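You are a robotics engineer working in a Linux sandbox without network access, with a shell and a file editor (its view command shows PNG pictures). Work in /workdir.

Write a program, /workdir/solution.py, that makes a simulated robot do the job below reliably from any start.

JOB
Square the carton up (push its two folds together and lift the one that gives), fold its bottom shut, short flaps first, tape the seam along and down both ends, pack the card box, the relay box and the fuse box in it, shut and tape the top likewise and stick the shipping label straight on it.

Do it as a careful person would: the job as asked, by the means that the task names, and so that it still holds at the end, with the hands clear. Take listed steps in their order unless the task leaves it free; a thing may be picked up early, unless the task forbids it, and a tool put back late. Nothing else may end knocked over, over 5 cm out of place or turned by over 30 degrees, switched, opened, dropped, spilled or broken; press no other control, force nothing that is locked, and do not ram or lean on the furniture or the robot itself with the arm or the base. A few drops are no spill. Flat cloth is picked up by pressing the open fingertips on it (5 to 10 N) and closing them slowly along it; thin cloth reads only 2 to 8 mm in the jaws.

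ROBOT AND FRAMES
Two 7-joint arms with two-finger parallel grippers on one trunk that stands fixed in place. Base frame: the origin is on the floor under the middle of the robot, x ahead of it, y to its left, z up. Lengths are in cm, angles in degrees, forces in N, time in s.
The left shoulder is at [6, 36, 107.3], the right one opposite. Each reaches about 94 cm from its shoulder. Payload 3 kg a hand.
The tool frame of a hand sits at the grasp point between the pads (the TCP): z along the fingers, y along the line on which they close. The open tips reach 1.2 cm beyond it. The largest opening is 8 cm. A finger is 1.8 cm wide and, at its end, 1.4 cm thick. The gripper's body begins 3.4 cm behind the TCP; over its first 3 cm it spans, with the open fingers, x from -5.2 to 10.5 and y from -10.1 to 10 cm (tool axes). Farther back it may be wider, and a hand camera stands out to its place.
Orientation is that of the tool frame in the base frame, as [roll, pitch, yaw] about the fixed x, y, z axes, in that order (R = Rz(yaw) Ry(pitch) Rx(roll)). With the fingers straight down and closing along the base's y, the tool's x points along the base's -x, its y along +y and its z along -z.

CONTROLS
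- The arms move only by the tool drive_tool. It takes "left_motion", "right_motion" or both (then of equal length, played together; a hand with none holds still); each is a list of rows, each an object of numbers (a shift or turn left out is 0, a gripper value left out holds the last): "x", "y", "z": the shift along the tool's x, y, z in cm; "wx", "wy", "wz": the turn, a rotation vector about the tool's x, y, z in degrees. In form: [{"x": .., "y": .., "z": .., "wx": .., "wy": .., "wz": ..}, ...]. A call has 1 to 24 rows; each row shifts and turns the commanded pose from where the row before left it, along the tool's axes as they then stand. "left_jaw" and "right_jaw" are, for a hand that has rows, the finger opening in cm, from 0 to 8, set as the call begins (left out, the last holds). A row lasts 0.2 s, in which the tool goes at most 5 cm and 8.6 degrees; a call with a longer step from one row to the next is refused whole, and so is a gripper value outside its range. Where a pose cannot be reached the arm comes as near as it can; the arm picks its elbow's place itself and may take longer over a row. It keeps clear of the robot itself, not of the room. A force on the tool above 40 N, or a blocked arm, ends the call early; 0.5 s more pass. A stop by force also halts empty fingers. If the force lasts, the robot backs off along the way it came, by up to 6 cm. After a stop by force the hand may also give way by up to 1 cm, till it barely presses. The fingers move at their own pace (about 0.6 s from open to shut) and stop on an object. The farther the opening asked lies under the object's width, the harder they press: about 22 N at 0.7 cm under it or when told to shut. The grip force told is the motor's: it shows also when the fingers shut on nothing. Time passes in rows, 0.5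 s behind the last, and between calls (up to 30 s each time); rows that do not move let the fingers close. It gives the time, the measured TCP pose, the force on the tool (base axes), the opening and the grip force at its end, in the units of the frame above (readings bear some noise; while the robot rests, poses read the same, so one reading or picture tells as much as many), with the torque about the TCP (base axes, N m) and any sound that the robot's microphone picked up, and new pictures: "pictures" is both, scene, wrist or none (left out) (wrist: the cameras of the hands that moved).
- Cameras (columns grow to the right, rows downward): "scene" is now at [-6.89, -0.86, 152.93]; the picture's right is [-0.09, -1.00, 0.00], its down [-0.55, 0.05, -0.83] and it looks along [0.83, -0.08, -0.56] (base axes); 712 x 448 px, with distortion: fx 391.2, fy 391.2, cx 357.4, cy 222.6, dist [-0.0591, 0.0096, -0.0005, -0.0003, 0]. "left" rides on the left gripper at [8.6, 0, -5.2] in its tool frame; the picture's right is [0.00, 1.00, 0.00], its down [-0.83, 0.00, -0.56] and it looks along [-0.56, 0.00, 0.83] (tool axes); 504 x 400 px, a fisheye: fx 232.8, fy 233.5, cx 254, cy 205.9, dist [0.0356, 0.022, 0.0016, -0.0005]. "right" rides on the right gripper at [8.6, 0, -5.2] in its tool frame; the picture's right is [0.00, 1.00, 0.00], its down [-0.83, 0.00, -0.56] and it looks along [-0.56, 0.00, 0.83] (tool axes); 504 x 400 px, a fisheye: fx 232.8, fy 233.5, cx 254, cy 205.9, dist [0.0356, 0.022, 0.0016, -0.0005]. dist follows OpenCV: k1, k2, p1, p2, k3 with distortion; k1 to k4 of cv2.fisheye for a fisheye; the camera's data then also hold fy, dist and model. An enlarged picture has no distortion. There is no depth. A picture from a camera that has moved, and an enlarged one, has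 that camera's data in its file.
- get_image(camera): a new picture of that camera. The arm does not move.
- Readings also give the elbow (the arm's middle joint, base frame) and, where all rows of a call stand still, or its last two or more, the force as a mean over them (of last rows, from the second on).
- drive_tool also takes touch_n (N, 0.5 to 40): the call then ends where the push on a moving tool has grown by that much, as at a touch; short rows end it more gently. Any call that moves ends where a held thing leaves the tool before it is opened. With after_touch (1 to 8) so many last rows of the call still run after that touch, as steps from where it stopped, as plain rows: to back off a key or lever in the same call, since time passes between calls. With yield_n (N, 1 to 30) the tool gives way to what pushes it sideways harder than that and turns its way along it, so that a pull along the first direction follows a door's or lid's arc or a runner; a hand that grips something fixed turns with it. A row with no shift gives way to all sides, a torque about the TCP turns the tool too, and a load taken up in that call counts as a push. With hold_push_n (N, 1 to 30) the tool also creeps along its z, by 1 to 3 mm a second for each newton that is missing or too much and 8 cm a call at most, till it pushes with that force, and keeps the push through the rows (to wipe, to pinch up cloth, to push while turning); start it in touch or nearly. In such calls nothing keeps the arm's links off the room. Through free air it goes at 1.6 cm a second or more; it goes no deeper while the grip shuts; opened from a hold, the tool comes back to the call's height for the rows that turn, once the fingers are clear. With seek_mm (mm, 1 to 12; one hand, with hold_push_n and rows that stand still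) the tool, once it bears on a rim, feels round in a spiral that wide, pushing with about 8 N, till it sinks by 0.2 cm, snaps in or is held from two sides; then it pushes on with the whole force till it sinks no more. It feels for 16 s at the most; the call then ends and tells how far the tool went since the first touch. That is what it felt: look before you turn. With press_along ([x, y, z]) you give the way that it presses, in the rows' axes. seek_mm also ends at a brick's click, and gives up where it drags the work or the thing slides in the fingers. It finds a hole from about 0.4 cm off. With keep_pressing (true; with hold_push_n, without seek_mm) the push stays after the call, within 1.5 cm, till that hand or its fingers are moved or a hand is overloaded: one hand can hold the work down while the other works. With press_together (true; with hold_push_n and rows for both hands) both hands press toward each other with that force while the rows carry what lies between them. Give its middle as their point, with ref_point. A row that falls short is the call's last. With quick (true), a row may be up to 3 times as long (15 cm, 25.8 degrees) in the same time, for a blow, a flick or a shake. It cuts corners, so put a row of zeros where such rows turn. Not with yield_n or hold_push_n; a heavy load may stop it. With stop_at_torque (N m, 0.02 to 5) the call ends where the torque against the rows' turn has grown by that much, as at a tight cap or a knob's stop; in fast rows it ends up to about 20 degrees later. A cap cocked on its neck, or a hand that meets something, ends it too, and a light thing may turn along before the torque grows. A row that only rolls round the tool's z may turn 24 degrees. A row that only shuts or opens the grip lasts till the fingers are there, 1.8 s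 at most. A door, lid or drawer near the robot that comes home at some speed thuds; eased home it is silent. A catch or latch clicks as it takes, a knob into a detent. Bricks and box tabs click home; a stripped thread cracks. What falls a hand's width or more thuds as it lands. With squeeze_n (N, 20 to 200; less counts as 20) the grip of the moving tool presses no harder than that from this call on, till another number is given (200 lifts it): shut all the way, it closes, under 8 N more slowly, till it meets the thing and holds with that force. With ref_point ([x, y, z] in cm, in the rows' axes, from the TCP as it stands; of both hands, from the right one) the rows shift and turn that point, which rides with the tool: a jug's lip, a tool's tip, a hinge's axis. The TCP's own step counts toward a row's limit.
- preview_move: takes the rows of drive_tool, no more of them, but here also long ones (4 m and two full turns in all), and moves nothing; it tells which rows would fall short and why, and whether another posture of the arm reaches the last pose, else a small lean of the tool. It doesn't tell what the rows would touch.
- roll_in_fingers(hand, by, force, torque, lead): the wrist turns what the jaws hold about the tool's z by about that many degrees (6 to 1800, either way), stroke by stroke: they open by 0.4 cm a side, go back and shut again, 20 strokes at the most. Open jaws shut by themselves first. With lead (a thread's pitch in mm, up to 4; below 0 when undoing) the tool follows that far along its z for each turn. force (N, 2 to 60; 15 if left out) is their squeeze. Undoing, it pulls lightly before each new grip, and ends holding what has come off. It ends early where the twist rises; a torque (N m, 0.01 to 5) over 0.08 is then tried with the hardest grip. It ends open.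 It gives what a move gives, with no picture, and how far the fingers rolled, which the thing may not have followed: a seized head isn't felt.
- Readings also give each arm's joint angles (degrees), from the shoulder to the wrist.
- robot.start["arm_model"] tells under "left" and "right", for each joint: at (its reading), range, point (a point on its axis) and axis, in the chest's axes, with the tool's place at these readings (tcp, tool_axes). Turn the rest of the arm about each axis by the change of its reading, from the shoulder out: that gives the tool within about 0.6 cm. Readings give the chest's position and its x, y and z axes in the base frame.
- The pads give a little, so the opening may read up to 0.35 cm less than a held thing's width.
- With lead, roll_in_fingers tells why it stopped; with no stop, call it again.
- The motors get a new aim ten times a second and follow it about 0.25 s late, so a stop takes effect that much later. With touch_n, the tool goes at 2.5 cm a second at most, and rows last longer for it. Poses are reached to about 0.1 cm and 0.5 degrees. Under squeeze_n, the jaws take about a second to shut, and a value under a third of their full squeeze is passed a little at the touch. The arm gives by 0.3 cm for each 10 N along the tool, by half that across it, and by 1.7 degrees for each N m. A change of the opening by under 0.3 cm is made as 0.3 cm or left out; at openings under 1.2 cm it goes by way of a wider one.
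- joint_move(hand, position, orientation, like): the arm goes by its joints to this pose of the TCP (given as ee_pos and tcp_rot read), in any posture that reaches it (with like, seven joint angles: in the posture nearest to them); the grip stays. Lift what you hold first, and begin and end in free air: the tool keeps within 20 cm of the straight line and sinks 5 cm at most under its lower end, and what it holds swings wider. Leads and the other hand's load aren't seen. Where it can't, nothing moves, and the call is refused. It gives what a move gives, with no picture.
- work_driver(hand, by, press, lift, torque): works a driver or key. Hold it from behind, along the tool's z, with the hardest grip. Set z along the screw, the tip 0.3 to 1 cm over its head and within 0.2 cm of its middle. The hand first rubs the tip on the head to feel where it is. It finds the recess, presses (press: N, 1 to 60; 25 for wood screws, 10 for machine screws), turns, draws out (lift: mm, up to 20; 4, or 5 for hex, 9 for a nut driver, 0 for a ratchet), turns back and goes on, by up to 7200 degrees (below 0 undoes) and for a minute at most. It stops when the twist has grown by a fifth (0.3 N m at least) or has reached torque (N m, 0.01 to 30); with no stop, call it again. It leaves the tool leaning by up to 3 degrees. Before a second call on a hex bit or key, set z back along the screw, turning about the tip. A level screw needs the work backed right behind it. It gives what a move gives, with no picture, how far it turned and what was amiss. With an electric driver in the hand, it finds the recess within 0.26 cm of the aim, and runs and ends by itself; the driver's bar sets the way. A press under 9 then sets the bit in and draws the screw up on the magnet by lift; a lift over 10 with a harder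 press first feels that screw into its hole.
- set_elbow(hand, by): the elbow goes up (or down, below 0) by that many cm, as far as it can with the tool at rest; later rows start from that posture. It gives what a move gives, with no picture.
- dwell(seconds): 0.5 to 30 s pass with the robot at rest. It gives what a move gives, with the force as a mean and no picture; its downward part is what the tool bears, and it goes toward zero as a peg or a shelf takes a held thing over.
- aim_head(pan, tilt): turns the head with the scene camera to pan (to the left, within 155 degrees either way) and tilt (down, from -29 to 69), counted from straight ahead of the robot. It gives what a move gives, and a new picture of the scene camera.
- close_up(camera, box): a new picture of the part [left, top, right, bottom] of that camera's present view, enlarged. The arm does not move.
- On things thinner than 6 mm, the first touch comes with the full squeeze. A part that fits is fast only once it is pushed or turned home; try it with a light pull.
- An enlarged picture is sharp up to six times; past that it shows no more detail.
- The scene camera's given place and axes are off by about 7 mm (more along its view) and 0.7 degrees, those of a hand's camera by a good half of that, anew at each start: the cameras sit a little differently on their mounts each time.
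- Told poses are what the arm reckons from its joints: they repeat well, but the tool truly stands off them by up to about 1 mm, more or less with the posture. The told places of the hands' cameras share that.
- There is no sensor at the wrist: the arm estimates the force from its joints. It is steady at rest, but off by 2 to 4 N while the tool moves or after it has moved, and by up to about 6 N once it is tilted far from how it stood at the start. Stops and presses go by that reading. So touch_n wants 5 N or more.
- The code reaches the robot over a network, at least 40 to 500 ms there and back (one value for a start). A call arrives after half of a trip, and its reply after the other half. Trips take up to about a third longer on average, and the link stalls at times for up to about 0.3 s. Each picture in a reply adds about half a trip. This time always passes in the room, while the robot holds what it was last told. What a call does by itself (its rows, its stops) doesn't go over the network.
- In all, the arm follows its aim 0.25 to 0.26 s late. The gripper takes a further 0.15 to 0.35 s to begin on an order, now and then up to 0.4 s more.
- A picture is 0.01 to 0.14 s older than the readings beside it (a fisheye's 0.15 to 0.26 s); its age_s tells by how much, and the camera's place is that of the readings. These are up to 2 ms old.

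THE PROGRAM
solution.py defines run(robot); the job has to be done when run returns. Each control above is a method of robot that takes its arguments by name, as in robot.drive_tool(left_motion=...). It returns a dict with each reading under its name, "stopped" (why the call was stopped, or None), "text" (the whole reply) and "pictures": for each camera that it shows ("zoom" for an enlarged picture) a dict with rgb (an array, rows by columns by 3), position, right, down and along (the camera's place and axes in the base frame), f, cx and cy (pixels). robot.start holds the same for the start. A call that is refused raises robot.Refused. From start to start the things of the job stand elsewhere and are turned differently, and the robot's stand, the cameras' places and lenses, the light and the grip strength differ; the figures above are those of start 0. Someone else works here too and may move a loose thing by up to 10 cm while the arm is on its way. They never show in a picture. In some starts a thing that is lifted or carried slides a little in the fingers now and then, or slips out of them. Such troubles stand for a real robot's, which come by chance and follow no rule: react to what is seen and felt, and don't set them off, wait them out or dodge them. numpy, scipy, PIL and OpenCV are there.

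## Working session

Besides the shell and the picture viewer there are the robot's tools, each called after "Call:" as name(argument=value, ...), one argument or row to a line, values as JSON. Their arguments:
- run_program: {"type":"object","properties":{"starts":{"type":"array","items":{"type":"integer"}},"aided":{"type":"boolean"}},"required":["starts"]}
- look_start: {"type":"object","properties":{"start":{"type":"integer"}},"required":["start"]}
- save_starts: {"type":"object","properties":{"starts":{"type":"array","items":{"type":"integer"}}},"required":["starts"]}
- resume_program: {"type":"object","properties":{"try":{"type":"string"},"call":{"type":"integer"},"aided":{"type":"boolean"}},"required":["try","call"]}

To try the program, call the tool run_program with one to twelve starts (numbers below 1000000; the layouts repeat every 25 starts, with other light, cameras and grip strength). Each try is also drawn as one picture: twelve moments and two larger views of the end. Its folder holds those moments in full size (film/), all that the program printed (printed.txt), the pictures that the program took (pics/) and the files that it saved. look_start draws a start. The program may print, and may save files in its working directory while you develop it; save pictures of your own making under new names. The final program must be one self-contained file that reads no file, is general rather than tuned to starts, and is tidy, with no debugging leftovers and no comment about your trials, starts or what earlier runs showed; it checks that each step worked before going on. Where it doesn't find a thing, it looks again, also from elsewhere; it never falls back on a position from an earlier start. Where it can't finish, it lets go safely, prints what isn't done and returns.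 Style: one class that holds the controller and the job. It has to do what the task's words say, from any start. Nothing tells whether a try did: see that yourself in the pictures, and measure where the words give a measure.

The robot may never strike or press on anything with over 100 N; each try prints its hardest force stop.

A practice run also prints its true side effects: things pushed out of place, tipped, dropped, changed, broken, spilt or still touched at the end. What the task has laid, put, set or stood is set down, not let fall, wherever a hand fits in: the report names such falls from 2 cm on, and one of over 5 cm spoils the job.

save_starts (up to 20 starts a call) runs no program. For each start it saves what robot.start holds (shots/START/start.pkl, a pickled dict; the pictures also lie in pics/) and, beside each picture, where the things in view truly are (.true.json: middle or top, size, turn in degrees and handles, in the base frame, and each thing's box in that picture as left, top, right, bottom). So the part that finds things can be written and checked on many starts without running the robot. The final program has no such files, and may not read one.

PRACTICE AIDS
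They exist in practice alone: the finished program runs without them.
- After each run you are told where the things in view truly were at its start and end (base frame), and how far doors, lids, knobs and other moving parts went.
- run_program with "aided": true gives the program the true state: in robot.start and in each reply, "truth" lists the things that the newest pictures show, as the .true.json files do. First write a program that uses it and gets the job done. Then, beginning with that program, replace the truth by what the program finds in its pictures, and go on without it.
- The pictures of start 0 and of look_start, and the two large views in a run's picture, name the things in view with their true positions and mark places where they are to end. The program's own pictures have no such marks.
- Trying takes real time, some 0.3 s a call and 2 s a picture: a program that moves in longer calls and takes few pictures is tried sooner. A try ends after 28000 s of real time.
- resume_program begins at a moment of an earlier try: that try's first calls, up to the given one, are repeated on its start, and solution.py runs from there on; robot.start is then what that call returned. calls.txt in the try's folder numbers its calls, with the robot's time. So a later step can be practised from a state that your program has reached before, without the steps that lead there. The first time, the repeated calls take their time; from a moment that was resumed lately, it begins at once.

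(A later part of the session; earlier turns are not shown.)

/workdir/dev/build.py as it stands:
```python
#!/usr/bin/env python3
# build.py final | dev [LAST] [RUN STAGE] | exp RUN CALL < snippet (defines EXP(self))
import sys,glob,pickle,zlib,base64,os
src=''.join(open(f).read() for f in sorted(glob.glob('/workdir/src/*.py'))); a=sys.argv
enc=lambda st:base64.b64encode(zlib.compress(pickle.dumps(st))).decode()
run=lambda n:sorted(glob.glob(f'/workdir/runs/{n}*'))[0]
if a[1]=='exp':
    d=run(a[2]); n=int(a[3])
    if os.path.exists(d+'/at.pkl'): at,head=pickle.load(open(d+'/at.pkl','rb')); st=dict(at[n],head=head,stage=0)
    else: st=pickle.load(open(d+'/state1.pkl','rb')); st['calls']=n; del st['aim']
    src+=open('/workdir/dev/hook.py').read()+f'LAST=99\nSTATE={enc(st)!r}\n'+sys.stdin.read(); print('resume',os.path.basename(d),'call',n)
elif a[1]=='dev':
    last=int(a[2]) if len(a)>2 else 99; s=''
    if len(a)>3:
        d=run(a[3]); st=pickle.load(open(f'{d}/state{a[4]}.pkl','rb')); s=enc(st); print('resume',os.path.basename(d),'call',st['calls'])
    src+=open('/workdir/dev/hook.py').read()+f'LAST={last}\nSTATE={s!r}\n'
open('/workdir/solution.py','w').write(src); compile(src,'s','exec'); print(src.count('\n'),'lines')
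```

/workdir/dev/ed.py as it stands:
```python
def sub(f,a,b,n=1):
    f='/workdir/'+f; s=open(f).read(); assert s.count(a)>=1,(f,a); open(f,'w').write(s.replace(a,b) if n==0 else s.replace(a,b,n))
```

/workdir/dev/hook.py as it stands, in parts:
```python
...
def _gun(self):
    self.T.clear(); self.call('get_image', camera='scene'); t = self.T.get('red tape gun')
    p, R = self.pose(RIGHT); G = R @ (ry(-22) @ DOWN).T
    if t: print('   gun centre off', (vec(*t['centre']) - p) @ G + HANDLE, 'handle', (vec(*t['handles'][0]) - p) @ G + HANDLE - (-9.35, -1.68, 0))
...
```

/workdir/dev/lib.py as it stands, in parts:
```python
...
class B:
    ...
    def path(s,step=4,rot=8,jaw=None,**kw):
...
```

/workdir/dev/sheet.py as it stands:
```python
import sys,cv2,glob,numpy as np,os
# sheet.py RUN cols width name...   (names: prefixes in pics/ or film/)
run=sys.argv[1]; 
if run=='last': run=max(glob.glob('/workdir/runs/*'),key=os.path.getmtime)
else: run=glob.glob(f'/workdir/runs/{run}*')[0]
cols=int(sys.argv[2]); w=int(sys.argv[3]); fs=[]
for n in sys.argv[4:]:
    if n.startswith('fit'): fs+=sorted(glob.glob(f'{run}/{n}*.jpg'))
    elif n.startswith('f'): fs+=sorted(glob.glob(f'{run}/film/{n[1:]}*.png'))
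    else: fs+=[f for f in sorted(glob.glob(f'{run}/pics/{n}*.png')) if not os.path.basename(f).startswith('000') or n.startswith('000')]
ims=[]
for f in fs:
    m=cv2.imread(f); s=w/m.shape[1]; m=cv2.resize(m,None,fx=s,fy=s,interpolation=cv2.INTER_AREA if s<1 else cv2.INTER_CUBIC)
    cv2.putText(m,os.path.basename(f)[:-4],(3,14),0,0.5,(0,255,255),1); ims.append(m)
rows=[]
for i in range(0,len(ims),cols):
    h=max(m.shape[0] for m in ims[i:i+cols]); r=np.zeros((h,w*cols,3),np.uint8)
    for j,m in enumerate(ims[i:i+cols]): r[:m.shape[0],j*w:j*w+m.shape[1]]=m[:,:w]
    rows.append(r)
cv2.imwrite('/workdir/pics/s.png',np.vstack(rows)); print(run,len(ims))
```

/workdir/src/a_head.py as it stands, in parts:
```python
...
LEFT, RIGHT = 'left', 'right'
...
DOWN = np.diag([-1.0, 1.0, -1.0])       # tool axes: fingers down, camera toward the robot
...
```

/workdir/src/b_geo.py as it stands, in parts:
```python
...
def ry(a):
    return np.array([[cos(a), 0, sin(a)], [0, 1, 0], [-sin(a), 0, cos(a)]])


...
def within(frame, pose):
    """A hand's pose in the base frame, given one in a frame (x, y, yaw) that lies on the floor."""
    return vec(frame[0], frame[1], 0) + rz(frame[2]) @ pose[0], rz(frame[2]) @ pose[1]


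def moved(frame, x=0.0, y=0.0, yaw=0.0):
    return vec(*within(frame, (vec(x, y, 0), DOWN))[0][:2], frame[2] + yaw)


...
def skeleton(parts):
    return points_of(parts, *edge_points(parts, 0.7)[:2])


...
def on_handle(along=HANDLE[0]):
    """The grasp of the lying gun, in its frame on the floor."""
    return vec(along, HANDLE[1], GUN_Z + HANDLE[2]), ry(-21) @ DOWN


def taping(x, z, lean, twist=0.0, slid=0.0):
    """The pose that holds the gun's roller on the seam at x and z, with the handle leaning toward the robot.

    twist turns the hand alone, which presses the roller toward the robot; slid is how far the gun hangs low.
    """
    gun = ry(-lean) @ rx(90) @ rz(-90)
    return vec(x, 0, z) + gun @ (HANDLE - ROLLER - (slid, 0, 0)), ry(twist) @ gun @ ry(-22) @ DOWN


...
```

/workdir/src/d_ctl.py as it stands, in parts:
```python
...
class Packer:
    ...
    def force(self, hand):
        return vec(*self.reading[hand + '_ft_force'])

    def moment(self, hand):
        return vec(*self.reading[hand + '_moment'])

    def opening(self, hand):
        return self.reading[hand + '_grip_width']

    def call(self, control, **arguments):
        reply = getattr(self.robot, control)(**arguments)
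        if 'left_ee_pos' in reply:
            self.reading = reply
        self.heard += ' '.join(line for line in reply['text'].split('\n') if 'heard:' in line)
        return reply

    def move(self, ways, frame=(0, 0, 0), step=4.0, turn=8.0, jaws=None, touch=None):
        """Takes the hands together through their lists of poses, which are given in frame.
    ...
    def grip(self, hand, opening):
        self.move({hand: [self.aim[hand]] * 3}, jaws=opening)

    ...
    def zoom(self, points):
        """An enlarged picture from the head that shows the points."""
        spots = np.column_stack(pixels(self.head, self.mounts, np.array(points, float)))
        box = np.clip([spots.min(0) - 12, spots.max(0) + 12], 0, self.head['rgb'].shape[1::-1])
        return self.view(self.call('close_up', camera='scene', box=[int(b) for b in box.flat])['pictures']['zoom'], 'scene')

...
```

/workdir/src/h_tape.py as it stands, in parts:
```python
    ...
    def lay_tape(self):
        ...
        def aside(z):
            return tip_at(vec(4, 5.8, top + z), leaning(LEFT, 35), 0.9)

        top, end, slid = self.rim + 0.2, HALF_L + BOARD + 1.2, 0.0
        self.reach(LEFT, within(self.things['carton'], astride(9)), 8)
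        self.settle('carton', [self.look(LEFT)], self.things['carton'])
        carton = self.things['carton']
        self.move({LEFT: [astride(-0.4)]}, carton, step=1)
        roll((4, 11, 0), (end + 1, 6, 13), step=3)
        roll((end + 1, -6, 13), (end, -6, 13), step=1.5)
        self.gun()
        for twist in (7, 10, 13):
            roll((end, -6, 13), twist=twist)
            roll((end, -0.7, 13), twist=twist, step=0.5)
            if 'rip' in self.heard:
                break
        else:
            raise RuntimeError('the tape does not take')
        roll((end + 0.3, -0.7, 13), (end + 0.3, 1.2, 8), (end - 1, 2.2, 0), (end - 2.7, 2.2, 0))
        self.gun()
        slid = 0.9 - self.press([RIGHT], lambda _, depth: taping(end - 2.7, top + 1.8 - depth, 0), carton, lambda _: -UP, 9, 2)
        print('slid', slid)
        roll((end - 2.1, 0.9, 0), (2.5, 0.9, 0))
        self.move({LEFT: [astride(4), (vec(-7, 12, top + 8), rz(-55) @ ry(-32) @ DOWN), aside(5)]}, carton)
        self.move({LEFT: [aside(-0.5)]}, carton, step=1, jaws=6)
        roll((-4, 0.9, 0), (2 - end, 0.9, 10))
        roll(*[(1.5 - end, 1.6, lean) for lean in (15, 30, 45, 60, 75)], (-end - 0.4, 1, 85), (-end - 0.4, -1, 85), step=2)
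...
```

```bash
cd /workdir; cat dev/log.sh; cut -c1-170 runs/060*/log.txt | head -50; awk '/^def EXP/{p=1} p' runs/057*/solution.py; cat runs/057*/printed.txt | tail -30
```

```text
#!/bin/bash
# log.sh RUN from to
d=$(ls -d /workdir/runs/$1* | head -1); awk -v a=$2 -v b=$3 '/^[0-9]/{n=$1} n>=a&&n<=b' $d/log.txt | sed -e 's/  */ /g; s/\[ /[/g; s/ \]/]/g; s/\. / /g; s/\.\]/]/g; s/<[a-z_]*:[0-9]*<[a-z_]*:[0-9]* / /' | cut -c1-${4:-200}
202 j reach:586<approach:711<grip_gun:1017 r [ 78.  -63.7 107.9] F[-1.  2.  1.] M[-0.37, 0.07, 0.13] w6.04
203 d reach:593<approach:711<grip_gun:1017 r [ 78.  -63.8  88.1] F[0. 3. 1.] M[-0.41, 0.1, 0.19] w5.05
206 d grip_gun:1018<tape:1039 r [ 82.2 -63.7  81.1] F[0. 1. 1.] M[-0.16, 0.13, 0.0] w5.05
207 d grip_gun:1019<tape:1039 r [ 82.2 -63.8  77.2] F[0. 2. 7.] M[-0.13, 0.6, 0.22] w5.05
208 d grip:570<grip_gun:1020<tape:1039 r [ 82.1 -63.7  77.1] F[1. 2. 4.] M[-0.09, 0.22, 0.12] w2.20
209 d lift:567<tape:1040 r [ 82.2 -63.8  91. ] F[-1.  3. -4.] M[-0.38, 0.21, 0.0] w2.20
210 d tape:1042 r [ 66.2 -38.2 121.8] F[ 2.  4. -1.] M[-0.51, 0.66, 0.31] w2.20
211 j reach:586<lay_tape:1064<tape:1043 l [ 59.5 -19.6 107.9] F[-1.  1. -0.] M[-0.25, 0.19, 0.07] w5.95
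212 d reach:593<lay_tape:1064<tape:1043 l [ 59.4 -19.5 103.4] F[ 1. -0.  0.] M[-0.21, 0.14, 0.18] w7.97
215 d lay_tape:1067<tape:1043 l [ 59.5 -19.7  94.6] F[ 0. -1. 12.] M[0.06, 0.42, 0.1] w7.87
216 d roll:1055<lay_tape:1068<tape:1043 r [ 80.9 -21.7 117.4] F[ 3.  5. -1.] M[-0.59, 0.89, 0.5] w2.20
217 d roll:1055<lay_tape:1069<tape:1043 r [ 79.9 -21.5 105.3] F[ 3.  4. -2.] M[-0.5, 0.48, 0.52] w2.20
219 d roll:1055<lay_tape:1072<tape:1043 r [ 80.1 -21.6 105.5] F[ 8.  5. -2.] M[-0.35, -0.27, 0.58] w2.33
220 d roll:1055<lay_tape:1073<tape:1043 r [ 80.  -21.6 110.6] F[ 7.  6. -4.] M[-0.32, -0.02, 0.46] w2.33
221 d roll:1055<lay_tape:1072<tape:1043 r [ 80.  -21.6 105.4] F[ 7.  5. -3.] M[-0.52, -0.18, 0.38] w2.45
222 d roll:1055<lay_tape:1073<tape:1043 r [ 80.  -21.6 110.7] F[ 6.  6. -3.] M[-0.48, -0.02, 0.27] w2.45
223 d roll:1055<lay_tape:1072<tape:1043 r [ 80.1 -21.6 105.5] F[ 8.  3. -1.] M[-0.58, -0.46, 0.48] w2.54
224 d roll:1055<lay_tape:1073<tape:1043 r [ 80.  -21.6 110.7] F[ 7.  4. -4.] M[-0.55, -0.35, 0.31] w2.57
def EXP(self):
    carton, top, held, roll, gun, away, snap = tools(self, 23.4); end = 12.35
    def pry(z, phi, x=end + 1.2):
        self.heard = ''
        p, R = taping(x, top + z, 0, held)
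        self.move({RIGHT: [(p, ry(phi) @ R)]}, carton, step=.8, turn=2)
        self.move({RIGHT: [self.aim[RIGHT]] * 4})
        print(z, phi, self.force(RIGHT).round(0), self.force(LEFT).round(0), self.moment(RIGHT)[1], self.opening(RIGHT), self.heard)
    roll((6, 11, 0), (end + 2, 6, 0), step=3, quiet=True); roll((end + 2, -5.4, 0), step=2); gun()
    for phi in (0, 3, 6, 9, 12, 16, 20): pry(-5.4, phi)
    gun(); pry(-5.4, 12); pry(-3, 12); pry(-.6, 12); pry(-.6, 0); gun(); self.show()
    roll((end + 1.3, .7, 0), (end, 1.5, 0), (end - 1, 1.1, 0)); roll((8, 1, 0)); roll((4, 1, 0)); gun()
    roll((4, 12, 0), step=2); away()
    self.lift(LEFT, 12)
    self.move({LEFT: [(vec(60, 5, 104), rz(-90) @ DOWN)]})
    self.move({LEFT: [(vec(72, -6, 100), rz(-140) @ DOWN)]}); self.look(LEFT)
[14.35 -5.4   0.  ] [ 2.  4. -3.] 0.62 2.2 
   gun centre off [ 0.02  0.04 -0.08] handle [-9.28 -1.66 -0.07]
-5.4 0 [ 2.  6. -2.] [ 1. -1.  8.] 0.66 2.2 
-5.4 3 [ 6.  6. -4.] [ 0. -1.  8.] -0.23 2.23 
-5.4 6 [ 7.  5. -3.] [ 0. -0.  8.] -0.13 2.33 
-5.4 9 [ 8.  5. -2.] [ 0. -1.  8.] -0.45 2.42 
-5.4 12 [ 8.  6. -3.] [-0. -1.  8.] -0.38 2.54 
-5.4 16 [ 8.  5. -3.] [ 1. -1.  8.] -0.44 2.7 
-5.4 20 [ 8.  5. -0.] [ 1. -1.  8.] -0.7 2.88 
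   gun centre off [-0.38  1.51  0.1 ] handle [-8.73 -2.9  -0.2 ]
-5.4 12 [ 4.  4. -2.] [ 2. -1.  7.] 0.1 2.64 
-3 12 [ 5.  4. -2.] [ 1. -1.  7.] -0.03 2.64 
-0.6 12 [ 5.  6. -4.] [ 1. -1.  7.] 0.14 2.6 
-0.6 0 [ 3.  4. -2.] [ 1. -1.  7.] 0.71 2.2 
   gun centre off [0.75 0.06 0.3 ] handle [-8.55 -1.68 -0.12]
 [ 59.5 -19.7  94.5] F[ 1. -1.  7.] | [ 84.  -21.9 111.4] F[ 3.  4. -2.] bw=90 rb=90 bb=88 fb=89 lb=90 lw=90 rw=90 rt=-0 bt=-0 ft=2 [67.9, -11.2, 87.6] 176.0
[11.35  1.1   0.  ] [9. 4. 5.] -0.22 2.23 
[8 1 0] [10.  5.  8.] -0.39 2.57 
[4 1 0] [8. 6. 4.] -0.63 3.04 
   gun centre off [0.02 1.98 0.31] handle [-8.12 -2.91 -0.24]
[ 4 12  0] [ 5.  5. -4.] 0.57 2.2 
== 0 exp: call 254 t 450 real 81 bw=92 rb=89 bb=53 fb=52 lb=89 lw=88 rw=88 rt=-0 bt=0 ft=2 lt=0
```

```bash
cd /workdir; grep -l squeeze_n runs/*/solution.py | head; grep -h squeeze_n runs/*/solution.py | sort | uniq -c | head; cat src/c_vis.py
```

```text
# ---------------------------------------------------------------- vision

def ramp(x, low, high):
    return np.clip((x - low) / (high - low), 0, 1)


def likeness(rgb, colour):
    """How much each pixel has the named colour, from 0 to 1. The table's grey is (1, 1, 1) in rgb."""
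    r, g, b = np.moveaxis(rgb, -1, 0)
    light, warm, red = (r + g + b) / 3, (r - b) / (r + b + 0.15), (r - g) / (r + g + 0.15)
    if colour == 'brown':
        return ramp(warm, 0.02, 0.21)
    if colour == 'black':
        return ramp(np.log(b + 0.01), 0, -1.0) * np.maximum(ramp(red, 0.09, 0.06), ramp(r, 0.5, 0.4))
    if colour == 'white':
        return ramp(light, 1.0, 1.8)
    if colour == 'yellow':
        return ramp(warm - 2.2 * np.maximum(red, 0), 0.02, 0.3)
    if colour == 'orange':
        return ramp(red, 0.02, 0.17)
    return ramp(red - 0.4 * np.maximum(warm, 0), 0.02, 0.2)


def eye_of(view, mounts):
    """The camera's place and axes, corrected by what is known of its mounting error."""
    error = mounts[view['camera']]
    return view['position'] + view['axes'] @ error[:3], turned(view['axes'], error[3:])


def pixels(view, mounts, points):
    eye, axes = eye_of(view, mounts)
    x, y, z = np.moveaxis((points - eye) @ axes, -1, 0)
    k = view.get('dist')
    if view.get('model') == 'fisheye':
        r = np.hypot(x, y) + 1e-9
        t = np.arctan2(r, z)
        gain = t * (1 + k[0] * t ** 2 + k[1] * t ** 4 + k[2] * t ** 6 + k[3] * t ** 8) / r
        a, b = x * gain, y * gain
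    else:
        a, b = x / np.maximum(z, 1e-3), y / np.maximum(z, 1e-3)
        if k is not None:
            r2 = np.minimum(a * a + b * b, 3)
            gain = 1 + k[0] * r2 + k[1] * r2 ** 2 + k[4] * r2 ** 3
            a, b = (a * gain + 2 * k[2] * a * b + k[3] * (r2 + 2 * a * a),
                    b * gain + 2 * k[3] * a * b + k[2] * (r2 + 2 * b * b))
    return view['f'] * a + view['cx'], view.get('fy', view['f']) * b + view['cy']


def colours_at(view, mounts, points):
    """The picture's colours at a two-dimensional array of points; NaN where it doesn't show them."""
    u, v = (np.float32(np.clip(c, -9, 9999)) for c in pixels(view, mounts, points))
    return cv2.remap(view['image'], u, v, cv2.INTER_LINEAR, borderValue=(np.nan,) * 3)


def floor_plan(corner, counts, step):
    x, y = np.indices(counts) * step
    return np.dstack([corner[0] + x, corner[1] + y, x * 0 + TABLE])


def table_grey(view, mounts, cast=None):
    """The table's colour in a picture; cast is that colour in an earlier one of the same camera."""
    rgb = colours_at(view, mounts, floor_plan((57, -80), (57, 154), 0.7)).reshape(-1, 3)
    rgb = rgb[rgb.sum(1) > 120]
    grey, slack = (np.ones(3), 0.16) if cast is None else (cast, 0.07)
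    for _ in range(4):
        r, g, b = (rgb / grey).T
        near = abs(r - b) < slack * (r + b)
        if slack < 0.1:
            near &= abs(np.log(g + 1e-3)) < 0.45
        if near.sum() < 30:
            break
        grey, slack = np.median(rgb[near], 0), 0.07
    return grey


def search(view, mounts, shapes, zone, yaws, hidden=()):
    """Roughly, the pose (x, y, yaw) within zone at which the outlines of shapes(pose) best hold their colours."""
    eye, step, rim = eye_of(view, mounts)[0], 0.4, 3
    pose, score = vec(np.mean(zone[0]), np.mean(zone[1]), 0), -1
    cube = np.array([(*corner, 1) for corner in itertools.product((-1, 1), repeat=3)]).T
    for _ in range(3):
        matches = 0
        for i, (_, colour) in enumerate(shapes(pose)):
            rays = np.array([np.moveaxis(shapes(vec(*pose[:2], yaw))[i][0] @ cube, 1, 2) for yaw in yaws]) - eye
            shadows = (eye + rays * (TABLE - eye[2]) / rays[..., 2:])[..., :2] - pose[:2]
            low = shadows.min((0, 1, 2)) - (rim + 1) * step
            size = np.int32((shadows.max((0, 1, 2)) - low) / step) + rim + 2
            plan = floor_plan(np.array(zone)[:, 0] + low, np.int32(np.ptp(zone, axis=1) / step) + size, step)
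            seen = np.float32(np.nan_to_num(likeness(colours_at(view, mounts, plan), colour), nan=0.1))
            seen[pierced(hidden, eye, plan.reshape(-1, 3)).reshape(seen.shape)] = 0.1
            patterns = []
            for shadow in np.int32((shadows - low)[..., ::-1] / step * 16):
                inside = np.zeros(size, np.uint8)
                for corners in shadow:
                    cv2.fillConvexPoly(inside, cv2.convexHull(corners), 1, shift=4)
                ring = cv2.dilate(inside, np.ones((3, 3), np.uint8), iterations=rim) - inside
                patterns.append(np.float32(inside / inside.sum() - ring / ring.sum()))
            matches = matches + np.array([cv2.matchTemplate(seen, p, cv2.TM_CCORR) for p in patterns])
        turn, row, column = np.unravel_index(matches.argmax(), matches.shape)
        pose, score = vec(zone[0][0] + row * step, zone[1][0] + column * step, yaws[turn]), matches.max() / (i + 1)
    return pose, score


def outline(view, mounts, parts, colour, reach, hidden=()):
    """Looks for the colour's edge within reach of the parts' outline.

    Returns the outline's points where it is found (as cuboid number and place), the normals
    of the planes of sight through the edge in the camera's axes, and how many points were tried.
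    """
    eye, axes = eye_of(view, mounts)
    number, place, axis = edge_points(parts, 0.5)
    points, tangent = points_of(parts, number, place), parts[number, :, axis]
    normal = unit(np.cross(tangent, points - eye))
    ahead, behind = (pierced(parts, eye, points + side * 0.01 * normal) for side in (1, -1))
    normal[ahead] *= -1
    keep = (ahead != behind) & ~pierced(parts, eye, points + 0.8 * normal) & ~pierced(hidden, eye, points)
    number, place, points, tangent, normal = (a[keep] for a in (number, place, points, tangent, normal))
    if not keep.any():
        return number, place, normal, 0
    pixel = np.linalg.norm(points - eye, axis=1).mean() / view['f']
    step, flank = max(pixel / 2, reach / 16), 6
    count = int(reach / step) + 2
    offsets = step * (np.arange(2 * (count + flank)) - count - flank + 0.5)
    profile = likeness(colours_at(view, mounts, points[:, None] + normal[:, None] * offsets[:, None]), colour)
    shown = np.isfinite(profile).all(1)
    total = np.pad(np.cumsum(np.nan_to_num(profile), 1), ((0, 0), (1, 0)))
    drop = (2 * total[:, flank:-flank] - total[:, :-2 * flank] - total[:, 2 * flank:]) / flank
    best = drop.argmax(1)
    a, b, c = (drop[np.arange(len(best)), np.clip(best + i, 0, 2 * count)] for i in (-1, 0, 1))
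    found = shown & (b > 0.2) & (best > 0) & (best < 2 * count)
    offset = step * (best - count + 0.5 * (a - c) / np.minimum(a - 2 * b + c, -1e-6))
    planes = unit(np.cross(tangent, points + normal * offset[:, None] - eye)) @ axes
    return number[found], place[found], planes[found], shown.sum()


def refine(views, mounts, shapes, start, slack, reaches, hidden=()):
    """Fits numbers to the outlines in the views.

    shapes(numbers) gives a list of (parts, colour); mounts may be a function of the numbers too.
    slack is how far each number may be from its start. Returns the numbers and the share of the
    outline that agrees with the pictures.
    """
    mounts_of = mounts if callable(mounts) else lambda _: mounts
    start, slack = np.array(start, float), np.array(slack, float)
    numbers, share = start, 0.0
    for reach in reaches:
        edges = [(view, i, outline(view, mounts_of(numbers), parts, colour, reach, hidden))
                 for view in views for i, (parts, colour) in enumerate(shapes(numbers))]

        def misses(trial):
            models, rows = shapes(trial), []
            for view, i, (number, place, planes, _) in edges:
                eye, axes = eye_of(view, mounts_of(trial))
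                rows.append(((points_of(models[i][0], number, place) - eye) @ axes * planes).sum(1))
            return np.concatenate(rows)

        def costs(trial):
            miss = misses(trial) / (0.25 * reach)
            return np.concatenate([0.5 * np.sign(miss) * np.sqrt(np.log1p(miss ** 2)), (trial - start) / slack])

        numbers = least_squares(costs, numbers, x_scale=slack, max_nfev=12, ftol=1e-3).x
        share = (abs(misses(numbers)) < 0.25).sum() / max(sum(edge[2][3] for edge in edges), 30)
    return numbers, share
```

```bash
cd /workdir; cat > dev/x_tape.py <<'E'
def tools(self):
    carton = self.things['carton']; top = self.rim + .2
    def roll(*st, step=.8, quiet=False, twist=0, slid=0):
        self.heard = ''
        self.move({RIGHT: [taping(x, top + z, lean, twist, slid) for x, z, lean in st]}, carton, step=step, turn=4)
        if not quiet or self.heard: print(np.round(st[-1], 2), twist, self.force(RIGHT).round(0), self.moment(RIGHT)[1], self.opening(RIGHT), self.reading['right_finger_force'], self.heard, 'OUT' * ('out of reach' in self.reading['text']))
    def away():
        self.move({RIGHT: [within(moved(self.bench, 0, -18), taping(-3, self.rim + 11, 0))]})
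    return carton, top, roll, away
E
(cat dev/x_tape.py; cat <<'E'
def EXP(self):
    carton, top, roll, away = tools(self); end = 13.55
    roll((end + .6, -6, 13), (end + .6, -6, -2))
    for n in (70, 150, 200):
        self.call('drive_tool', right_motion=[{}] * 6, right_jaw=0, squeeze_n=n)
        print(n, self.opening(RIGHT), self.reading['right_finger_force'])
    self.gun()
    for twist in (3, 6, 9, 12):
        roll((end, -6, -2), twist=twist)
        roll((end, -0.7, -2), twist=twist, step=0.5)
        if 'rip' in self.heard: break
    self.gun()
E
) | python3 dev/build.py exp 060 217
```

```text
resume 060_start0 call 217
1255 lines
```

Call:
resume_program(
  try="060",
  call=217,
  aided=true,
)

```text
refused: try: one of 049_start0, 050_start0, 051_start0, 052_start0, 053_start0, 054_start0, 055_start0, 056_start0, 057_start0, 058_start0, 059_start0, 060_start0
```

Call:
resume_program(
  try="060_start0",
  call=217,
  aided=true,
)

```text
start 0: the program ran to its end; ended at 411 s after 8 calls; force stops 0; side effects: sp carton back bottom is still touched; sp carton front bottom is still touched; sp gun is still touched; picture: runs/061_start0/film.png
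truly, at the start (base frame, cm): card box middle [64.8, 27.5, 75.8], turned 29.0 degrees; carton inside top [72.0, -17.6, 82.8], turned -99.0 degrees; relay box middle [69.8, 1.3, 75.4], turned -180.0 degrees; fuse box middle [68.4, 10.9, 75.6], turned 76.0 degrees; shipping label middle [84.0, 4.9, 81.5], turned -79.0 degrees; carton back bottom flap middle [64.4, -33.5, 75.2], turned to 0.0 degrees (shut 90.0, open 0.0); carton front bottom flap middle [67.1, -16.8, 74.2], turned to 0.0 degrees (shut 90.0, open 0.0); carton right bottom flap middle [64.2, -37.0, 74.5], turned to -0.0 degrees (shut 90.0, open 0.0); carton left bottom flap middle [68.1, -13.3, 74.9], turned to 0.0 degrees (shut 90.0, open 0.0); carton back wall middle [73.6, -35.0, 75.2], turned to 178.0 degrees (shut 90.0, open 0.0); carton left wall middle [77.0, -14.8, 74.9], turned to 2.0 degrees (shut 90.0, open 0.0); label feeder middle [86.5, 5.4, 77.7], turned -79.0 degrees
truly, at the end (base frame, cm): carton middle [68.0, -11.1, 87.6], turned 176.0 degrees; card box middle [64.8, 27.5, 75.8], turned 29.0 degrees; carton inside top [67.3, -19.8, 92.1], turned 176.0 degrees; relay box middle [74.4, 21.0, 75.4], turned -180.0 degrees; fuse box middle [62.5, 14.9, 75.6], turned 0.0 degrees; shipping label middle [84.0, 4.9, 81.5], turned -79.0 degrees; carton right bottom flap middle [59.4, -19.2, 92.3], turned to 89.7 degrees (shut 90.0, open 0.0); red tape gun middle [86.3, -22.0, 106.3], turned -144.0 degrees; carton right wall middle [55.1, -18.9, 87.6], turned to 89.5 degrees (shut 90.0, open 0.0); carton back bottom flap middle [66.8, -24.1, 92.8], turned to 88.6 degrees (shut 90.0, open 0.0); carton front bottom flap middle [67.6, -15.5, 92.8], turned to 88.9 degrees (shut 90.0, open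 0.0); carton back wall middle [66.5, -28.5, 87.6], turned to 90.5 degrees (shut 90.0, open 0.0); carton left bottom flap middle [75.1, -20.4, 92.3], turned to 89.7 degrees (shut 90.0, open 0.0); carton right top flap middle [55.1, -18.9, 78.7], turned to -0.0 degrees (shut 90.0, open 0.0); carton back top flap middle [66.5, -28.5, 78.3], turned to -0.5 degrees (shut 90.0, open 0.0); carton front top flap middle [67.9, -11.4, 78.3], turned to 2.7 degrees (shut 90.0, open 0.0)
truly, parts that move: carton back bottom flap turns from 90 (shut) to 0 (open) degrees: 0 at the start, 0 to 88.6 on the way, 88.6 at the end; carton front bottom flap turns from 90 (shut) to 0 (open) degrees: 0 at the start, 0 to 88.9 on the way, 88.9 at the end; carton right bottom flap turns from 90 (shut) to 0 (open) degrees: -0 at the start, -0 to 89.7 on the way, 89.7 at the end; carton left bottom flap turns from 90 (shut) to 0 (open) degrees: 0 at the start, 0 to 89.7 on the way, 89.7 at the end; carton back wall turns from 90 (shut) to 0 (open) degrees: 178 at the start, 90.2 to 178 on the way, 90.5 at the end; carton left wall turns from 90 (shut) to 0 (open) degrees: 2 at the start, 2 to 89.8 on the way, 89.7 at the end; carton back top flap turns from 90 (shut) to 0 (open) degrees: 0.1 at the start, -0.8 to 0.1 on the way, -0.5 at the end; carton left top flap turns from 90 (shut) to 0 (open) degrees: 0 at the start, 0 to 0 on the way, 0 at the end
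[14.15 -6.   -2.  ] 0 [ 1.  4. -3.] 0.59 2.2 22.1  
70 2.2 22.1
150 2.2 22.3
200 2.2 21.8
   gun centre off [0.03 0.07 0.09] handle [ 0.03  0.02 -0.31]
[13.55 -6.   -2.  ] 3 [ 7.  7. -3.] -0.23 2.2 21.9  
[13.55 -0.7  -2.  ] 3 [ 6.  5. -3.] 0.04 2.23 21.6 heard: rip 
   gun centre off [-0.08  0.1   0.15] handle [-0.02 -0.12 -0.27]
== 0 exp: call 225 t 411 real 21 bw=90 rb=90 bb=89 fb=89 rw=90 rt=-0 bt=-0 ft=3
```

```bash
cd /workdir
python3 - <<'E'
import sys; sys.path.insert(0,'dev')
from ed import sub
sub('src/b_geo.py',"ry(-21) @ DOWN","ry(-19) @ DOWN")
sub('src/b_geo.py',"gun @ ry(-22) @ DOWN","gun @ ry(-19.7) @ DOWN")
sub('dev/hook.py',"(ry(-22) @ DOWN).T","(ry(-19.7) @ DOWN).T")
sub('src/h_tape.py',"""        roll((4, 11, 0), (end + 1, 6, 13), step=3)
        roll((end + 1, -6, 13), (end, -6, 13), step=1.5)
        self.gun()
        for twist in (7, 10, 13):
            roll((end, -6, 13), twist=twist)
            roll((end, -0.7, 13), twist=twist, step=0.5)
""","""        roll((4, 11, 0), (end + 0.8, 4, 0), step=3)
        roll((end + 0.8, -6.3, -1), (end, -6.3, -1), step=1.5)
        self.gun()
        for twist in (4, 7, 10):
            roll((end, -6.3, -1), twist=twist)
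            roll((end, -0.7, -1), twist=twist, step=0.5)
""")
sub('src/h_tape.py',"roll((end + 0.3, -0.7, 13), (end + 0.3, 1.2, 8), (end - 1, 2.2, 0), (end - 2.7, 2.2, 0))","roll((end + 0.2, -0.7, 0), (end + 0.2, 1, 0), (end - 1, 2, 0), (end - 2.7, 2, 0))")
E
python3 dev/build.py dev 7 052 6
```

```text
resume 052_start0 call 201
1234 lines
```

Call:
resume_program(
  try="052_start0",
  call=201,
  aided=true,
)

```text
start 0: the program ran to its end; ended at 476 s after 57 calls; force stops 0; side effects: none; picture: runs/062_start0/film.png
truly, at the start (base frame, cm): card box middle [64.8, 27.5, 75.8], turned 29.0 degrees; carton inside top [72.0, -17.6, 82.8], turned -99.0 degrees; relay box middle [69.8, 1.3, 75.4], turned -180.0 degrees; fuse box middle [68.4, 10.9, 75.6], turned 76.0 degrees; shipping label middle [84.0, 4.9, 81.5], turned -79.0 degrees; carton back bottom flap middle [64.4, -33.5, 75.2], turned to 0.0 degrees (shut 90.0, open 0.0); carton front bottom flap middle [67.1, -16.8, 74.2], turned to 0.0 degrees (shut 90.0, open 0.0); carton right bottom flap middle [64.2, -37.0, 74.5], turned to -0.0 degrees (shut 90.0, open 0.0); carton left bottom flap middle [68.1, -13.3, 74.9], turned to 0.0 degrees (shut 90.0, open 0.0); carton back wall middle [73.6, -35.0, 75.2], turned to 178.0 degrees (shut 90.0, open 0.0); carton left wall middle [77.0, -14.8, 74.9], turned to 2.0 degrees (shut 90.0, open 0.0); label feeder middle [86.5, 5.4, 77.7], turned -79.0 degrees
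truly, at the end (base frame, cm): carton middle [68.0, -11.2, 87.6], turned 176.0 degrees; card box middle [64.8, 27.5, 75.8], turned 29.0 degrees; carton inside top [67.4, -19.9, 92.1], turned 176.0 degrees; relay box middle [74.4, 21.0, 75.4], turned -180.0 degrees; fuse box middle [62.5, 14.9, 75.6], turned 0.0 degrees; shipping label middle [84.0, 4.9, 81.5], turned -79.0 degrees
truly, parts that move: carton back bottom flap turns from 90 (shut) to 0 (open) degrees: 0 at the start, 0 to 90.2 on the way, 90.2 at the end; carton front bottom flap turns from 90 (shut) to 0 (open) degrees: 0 at the start, 0 to 90.3 on the way, 90.3 at the end; carton right bottom flap turns from 90 (shut) to 0 (open) degrees: -0 at the start, -0 to 90 on the way, 90 at the end; carton left bottom flap turns from 90 (shut) to 0 (open) degrees: 0 at the start, 0 to 90 on the way, 90 at the end; carton back wall turns from 90 (shut) to 0 (open) degrees: 178 at the start, 90.2 to 178 on the way, 90.5 at the end; carton left wall turns from 90 (shut) to 0 (open) degrees: 2 at the start, 2 to 89.8 on the way, 89.5 at the end; carton back top flap turns from 90 (shut) to 0 (open) degrees: 0.1 at the start, -1 to 0.9 on the way, 0.9 at the end; carton left top flap turns from 90 (shut) to 0 (open) degrees: 0 at the start, 0 to 0 on the way, 0 at the end
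   fit gun r [ 86.2 -62.1   0.2] 0.96 err [-0.  -0.1  0.2]
   fit carton l [ 67.1 -20.2  -4.9  91.3  47.5  90.1  45.8  90. ] 0.91 err [-0.  -0.1  0.1]
   gun centre off [-0.06  0.05  0.12] handle [ 0.02 -0.06 -0.07]
   gun centre off [0.1  0.03 0.09] handle [ 0.15 -0.02 -0.04]
slid 0.06400000000000017
   gun centre off [0.2  0.13 0.09] handle [0.14 0.01 0.01]
near 0.2974730437629507
   gun centre off [0.17 0.01 0.07] handle [ 0.2   0.01 -0.05]
cut 28 
   fit carton s [ 67.1 -19.9  -4.6  90.1  87.2  90.   90.7  90. ] 0.71 err [-0.2 -0.1 -0.6]
   flap False 27 0.87
   flap False 27 0.07
== 6 tape the bottom: call 258 t 475 real 132 bw=90 fb=90 lb=90 bb=90 rb=90 lw=90 rw=90 ft=2 lt=0 rt=-0 bt=1
```

```bash
cd /workdir; dev/log.sh 062 216 252 150; ls runs/062*/pics | tail; python3 dev/sheet.py 062 2 700 '*zoom'
```

```text
216 d roll:1055 r [84.8 -22 115] F[1 5 -3] M[-0.2, 0.5, 0.39] w2.20
217 d roll:1055 r [84.3 -22 104.6] F[4 4 -2] M[-0.55, 0.46, 0.52] w2.20
219 d roll:1055 r [84.5 -22 104.6] F[5 4 -1] M[-0.51, -0.09, 0.29] w2.26
220 d roll:1055 r [84.4 -22 110.2] F[7 4 -3] M[-0.32, -0.15, 0.55] w2.26
 > heard: rip, rip
221 d roll:1055 r [81.3 -21.6 113] F[3 6 -2] M[-0.37, 0.63, 0.74] w2.20
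223 d press:611 r [81.2 -21.7 112.8] F[3 5 0] M[-0.54, 0.77, 0.67] w2.20
224 d press:611 r [81.3 -21.7 112.5] F[3 5 -1] M[-0.33, 0.49, 0.59] w2.20
225 d press:611 r [81.3 -21.7 112.3] F[2 5 2] M[-0.32, 0.54, 0.33] w2.20
 > heard: rip
226 d press:611 r [81.2 -21.7 112.3] F[3 5 8] M[-0.29, 0.6, 0.31] w2.20
227 d roll:1055 r [73 -21 112.3] F[4 6 9] M[-0.2, 0.75, 0.52] w2.20
 > heard: rip, rip
228 d lay_tape:1083<tape:1043 l [71.6 -14.8 99.4] F[0 0 -2] M[-0.19, 0.02, 0.23] w7.97
229 d lay_tape:1084<tape:1043 l [71.6 -14.8 94.4] F[3 -2 8] M[0.05, 0.34, 0.01] w5.95
230 d roll:1055 r [55.8 -19.6 112.6] F[5 3 11] M[-0.41, 0.23, 0.57] w2.20
 > heard: rip, rip, rip, rip
231 d roll:1055 r [35.4 -17.7 96.7] F[2 7 -3] M[-0.06, 0.77, 0.29] w2.20
233 d press:611 r [35.4 -17.7 96.7] F[2 7 -3] M[-0.06, 0.78, 0.29] w2.20
234 d press:611 r [35.6 -17.8 96.8] F[1 6 -3] M[-0.18, 0.73, 0.27] w2.20
235 d press:611 r [35.8 -17.7 96.6] F[-3 6 -2] M[-0.21, 0.96, 0.21] w2.20
236 d press:611 r [35.9 -17.8 96.7] F[-5 6 -1] M[-0.26, 1.02, 0.27] w2.20
 > heard: rip
237 d roll:1055 r [35.9 -17.8 91.4] F[-5 7 0] M[-0.39, 1.15, 0.18] w2.20
 > heard: rip
239 d roll:1055 r [37.8 -18 95.8] F[-1 8 -4] M[-0.13, 0.76, 0.04] w2.20
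240 d roll:1055 r [40.9 -18.3 99.6] F[2 8 -2] M[-0.39, 0.75, 0.06] w2.23
241 d roll:1055 r [42.6 -18.5 101.1] F[1 6 -1] M[-0.34, 0.66, 0.15] w2.23
242 d roll:1055 r [43.9 -18.6 102] F[2 5 -3] M[-0.19, 0.76, 0.42] w2.23
243 d roll:1055 r [45 -18.5 102.8] F[-8 6 2] M[-0.34, 1.14, 0.25] w2.23
244 d roll:1055 r [46.3 -18.6 103.7] F[-12 4 10] M[-0.27, 1.3, 0.66] w2.29
245 d roll:1055 r [47.8 -18.6 104.5] F[-13 4 14] M[-0.09, 1.34, 0.7] w2.42
246 d roll:1055 r [41.5 -18.4 118.4] F[2 4 -3] M[-0.37, 0.58, 0.39] w2.33
 > heard: snap
247 d lay_tape:1099<tape:1043 l [71.6 -14.7 104.4] F[0 -0 -2] M[-0.27, 0.24, 0.15] w5.95
248 d reach:584 l [70 -13.5 107.8] F[-0 -1 -2] M[-0.11, 0.12, 0.03] w5.95
249 j reach:586 l [42 52 110] F[0 0 -1] M[0.15, 0.01, 0.08] w5.95
250 d tape:1044 r [82.1 -63.8 91] F[0 2 -3] M[-0.25, 0.59, 0.1] w2.20
251 d tape:1045 r [82.1 -63.8 80] F[-1 2 -1] M[-0.55, 0.45, 0.17] w2.20
252 d tape:1046 r [82 -63.8 77.1] F[-0 2 -1] M[-0.45, 0.1, 0.12] w2.20
271_scene.json
271_scene.png
282_scene.json
282_scene.png
288_scene.json
288_scene.png
308_zoom.json
308_zoom.png
309_zoom.json
309_zoom.png
/workdir/runs/062_start0 3
```

View /workdir/pics/s.png

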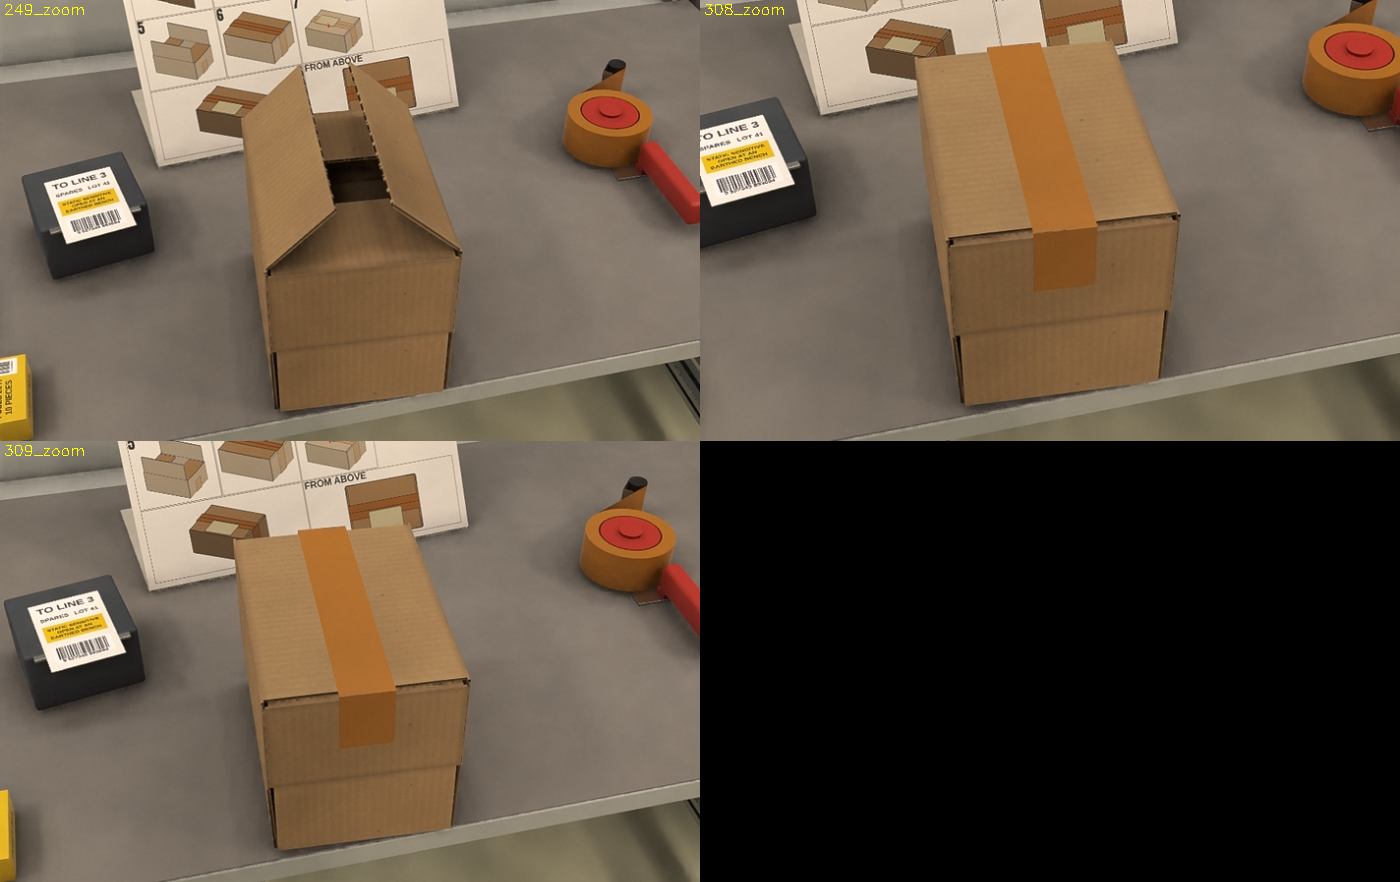

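```bash
cd /workdir; (cat dev/x_tape.py; cat <<'E'
def EXP(self):
    carton, top, roll, away = tools(self); end = 13.55; x = -end + .3
    for lean, dx in ((70, .2), (60, .4), (52, .6), (47, .7), (43, .7), (40, .7), (37, .7)):
        roll((x + dx, -6.4, lean), step=1.5)
        if 'snap' in self.heard: break
    else:
        for z in (-6.9, -7.4, -8):
            roll((x + dx, z, lean))
            if 'snap' in self.heard: break
        else:
            for d in (0, 1, 2, 3, 4, 6, 8, 10):
                roll((x - d, z, lean))
                if 'snap' in self.heard: break
    roll((-15.5, -6.4, lean), (-18, -4, lean), (-20, 8, lean), step=2); away(); self.zoom(skeleton(self.carton(carton)))
E
) | python3 dev/build.py exp 062 237
```

```text
resume 062_start0 call 237
1257 lines
```

Call:
resume_program(
  try="062_start0",
  call=237,
  aided=true,
)

```text
start 0: the program ran to its end; ended at 461 s after 19 calls; force stops 0; side effects: sp carton front bottom is still touched; sp gun is still touched; picture: runs/063_start0/film.png
truly, at the start (base frame, cm): card box middle [64.8, 27.5, 75.8], turned 29.0 degrees; carton inside top [72.0, -17.6, 82.8], turned -99.0 degrees; relay box middle [69.8, 1.3, 75.4], turned -180.0 degrees; fuse box middle [68.4, 10.9, 75.6], turned 76.0 degrees; shipping label middle [84.0, 4.9, 81.5], turned -79.0 degrees; carton back bottom flap middle [64.4, -33.5, 75.2], turned to 0.0 degrees (shut 90.0, open 0.0); carton front bottom flap middle [67.1, -16.8, 74.2], turned to 0.0 degrees (shut 90.0, open 0.0); carton right bottom flap middle [64.2, -37.0, 74.5], turned to -0.0 degrees (shut 90.0, open 0.0); carton left bottom flap middle [68.1, -13.3, 74.9], turned to 0.0 degrees (shut 90.0, open 0.0);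 carton back wall middle [73.6, -35.0, 75.2], turned to 178.0 degrees (shut 90.0, open 0.0); carton left wall middle [77.0, -14.8, 74.9], turned to 2.0 degrees (shut 90.0, open 0.0); label feeder middle [86.5, 5.4, 77.7], turned -79.0 degrees
truly, at the end (base frame, cm): carton middle [68.6, -11.3, 87.6], turned -179.0 degrees; card box middle [64.8, 27.5, 75.8], turned 29.0 degrees; carton inside top [68.7, -19.9, 92.1], turned -179.0 degrees; relay box middle [74.4, 21.0, 75.4], turned -180.0 degrees; fuse box middle [62.5, 14.9, 75.6], turned 0.0 degrees; shipping label middle [84.0, 4.9, 81.5], turned -79.0 degrees; carton front bottom flap middle [68.7, -15.6, 92.7], turned to 90.3 degrees (shut 90.0, open 0.0); red tape gun middle [67.9, -38.4, 117.6], turned -92.0 degrees; carton back bottom flap middle [68.7, -24.3, 92.7], turned to 90.1 degrees (shut 90.0, open 0.0); carton right bottom flap middle [60.8, -20.1, 92.3], turned to 90.0 degrees (shut 90.0, open 0.0); carton back wall middle [68.7, -28.6, 87.6], turned to 90.5 degrees (shut 90.0, open 0.0); carton front top flap middle [68.6, -11.3, 78.3], turned to 1.2 degrees (shut 90.0, open 0.0); carton right wall middle [56.5, -20.1, 87.6], turned to 89.5 degrees (shut 90.0, open 0.0); carton back top flap middle [68.7, -28.5, 78.3], turned to 1.1 degrees (shut 90.0, open 0.0); carton right top flap middle [56.5, -20.1, 78.7], turned to -0.0 degrees (shut 90.0, open 0.0); label feeder middle [86.5, 5.4, 77.7], turned -79.0 degrees
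truly, parts that move: carton back bottom flap turns from 90 (shut) to 0 (open) degrees: 0 at the start, 0 to 90.2 on the way, 90.1 at the end; carton front bottom flap turns from 90 (shut) to 0 (open) degrees: 0 at the start, 0 to 90.3 on the way, 90.3 at the end; carton right bottom flap turns from 90 (shut) to 0 (open) degrees: -0 at the start, -0 to 90 on the way, 90 at the end; carton left bottom flap turns from 90 (shut) to 0 (open) degrees: 0 at the start, 0 to 90 on the way, 90 at the end; carton back wall turns from 90 (shut) to 0 (open) degrees: 178 at the start, 90.2 to 178 on the way, 90.5 at the end; carton left wall turns from 90 (shut) to 0 (open) degrees: 2 at the start, 2 to 89.8 on the way, 89.5 at the end; carton back top flap turns from 90 (shut) to 0 (open) degrees: 0.1 at the start, -1 to 1.1 on the way, 1.1 at the end; carton left top flap turns from 90 (shut) to 0 (open) degrees: 0 at the start, 0 to 0 on the way, 0 at the end
[-13.05  -6.4   70.  ] 0 [-2.  8. -3.] 1.25 2.23 22.8  
[-12.85  -6.4   60.  ] 0 [ 0.  6. -3.] 1.08 2.26 22.1  
[-12.65  -6.4   52.  ] 0 [-1.  6. -2.] 1.15 2.26 22.3  
[-12.55  -6.4   47.  ] 0 [-2.  6. -4.] 1.02 2.29 21.8  
[-12.55  -6.4   43.  ] 0 [-9.  6.  2.] 1.4 2.29 21.6  
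[-12.55  -6.4   40.  ] 0 [-10.   5.   2.] 1.28 2.29 22.0  
[-12.55  -6.4   37.  ] 0 [-14.   5.   8.] 1.31 2.33 21.8  
[-12.55  -6.9   37.  ] 0 [-18.   5.  14.] 1.36 2.33 22.0  
[-12.55  -7.4   37.  ] 0 [-9.  6.  4.] 1.0 2.33 22.0  
[-12.55  -8.    37.  ] 0 [-14.   4.  12.] 1.06 2.33 22.3  
[-13.25  -8.    37.  ] 0 [-1.  7.  1.] 0.91 2.33 21.8  
[-14.25  -8.    37.  ] 0 [ 3.  5. -2.] 0.77 2.33 22.1  
[-15.25  -8.    37.  ] 0 [ 4.  6. -4.] 0.71 2.33 22.0  
[-16.25  -8.    37.  ] 0 [ 3.  6. -4.] 0.8 2.33 22.0  
[-17.25  -8.    37.  ] 0 [ 3.  4. -3.] 0.71 2.33 22.2  
[-19.25  -8.    37.  ] 0 [ 3.  5. -3.] 0.68 2.33 21.7 heard: snap 
[-20   8  37] 0 [ 4.  6. -1.] 0.85 2.33 21.5  
== 0 exp: call 256 t 461 real 30 bw=90 fb=90 lb=90 bb=90 rb=90 lw=90 rw=90 ft=1 lt=0
```

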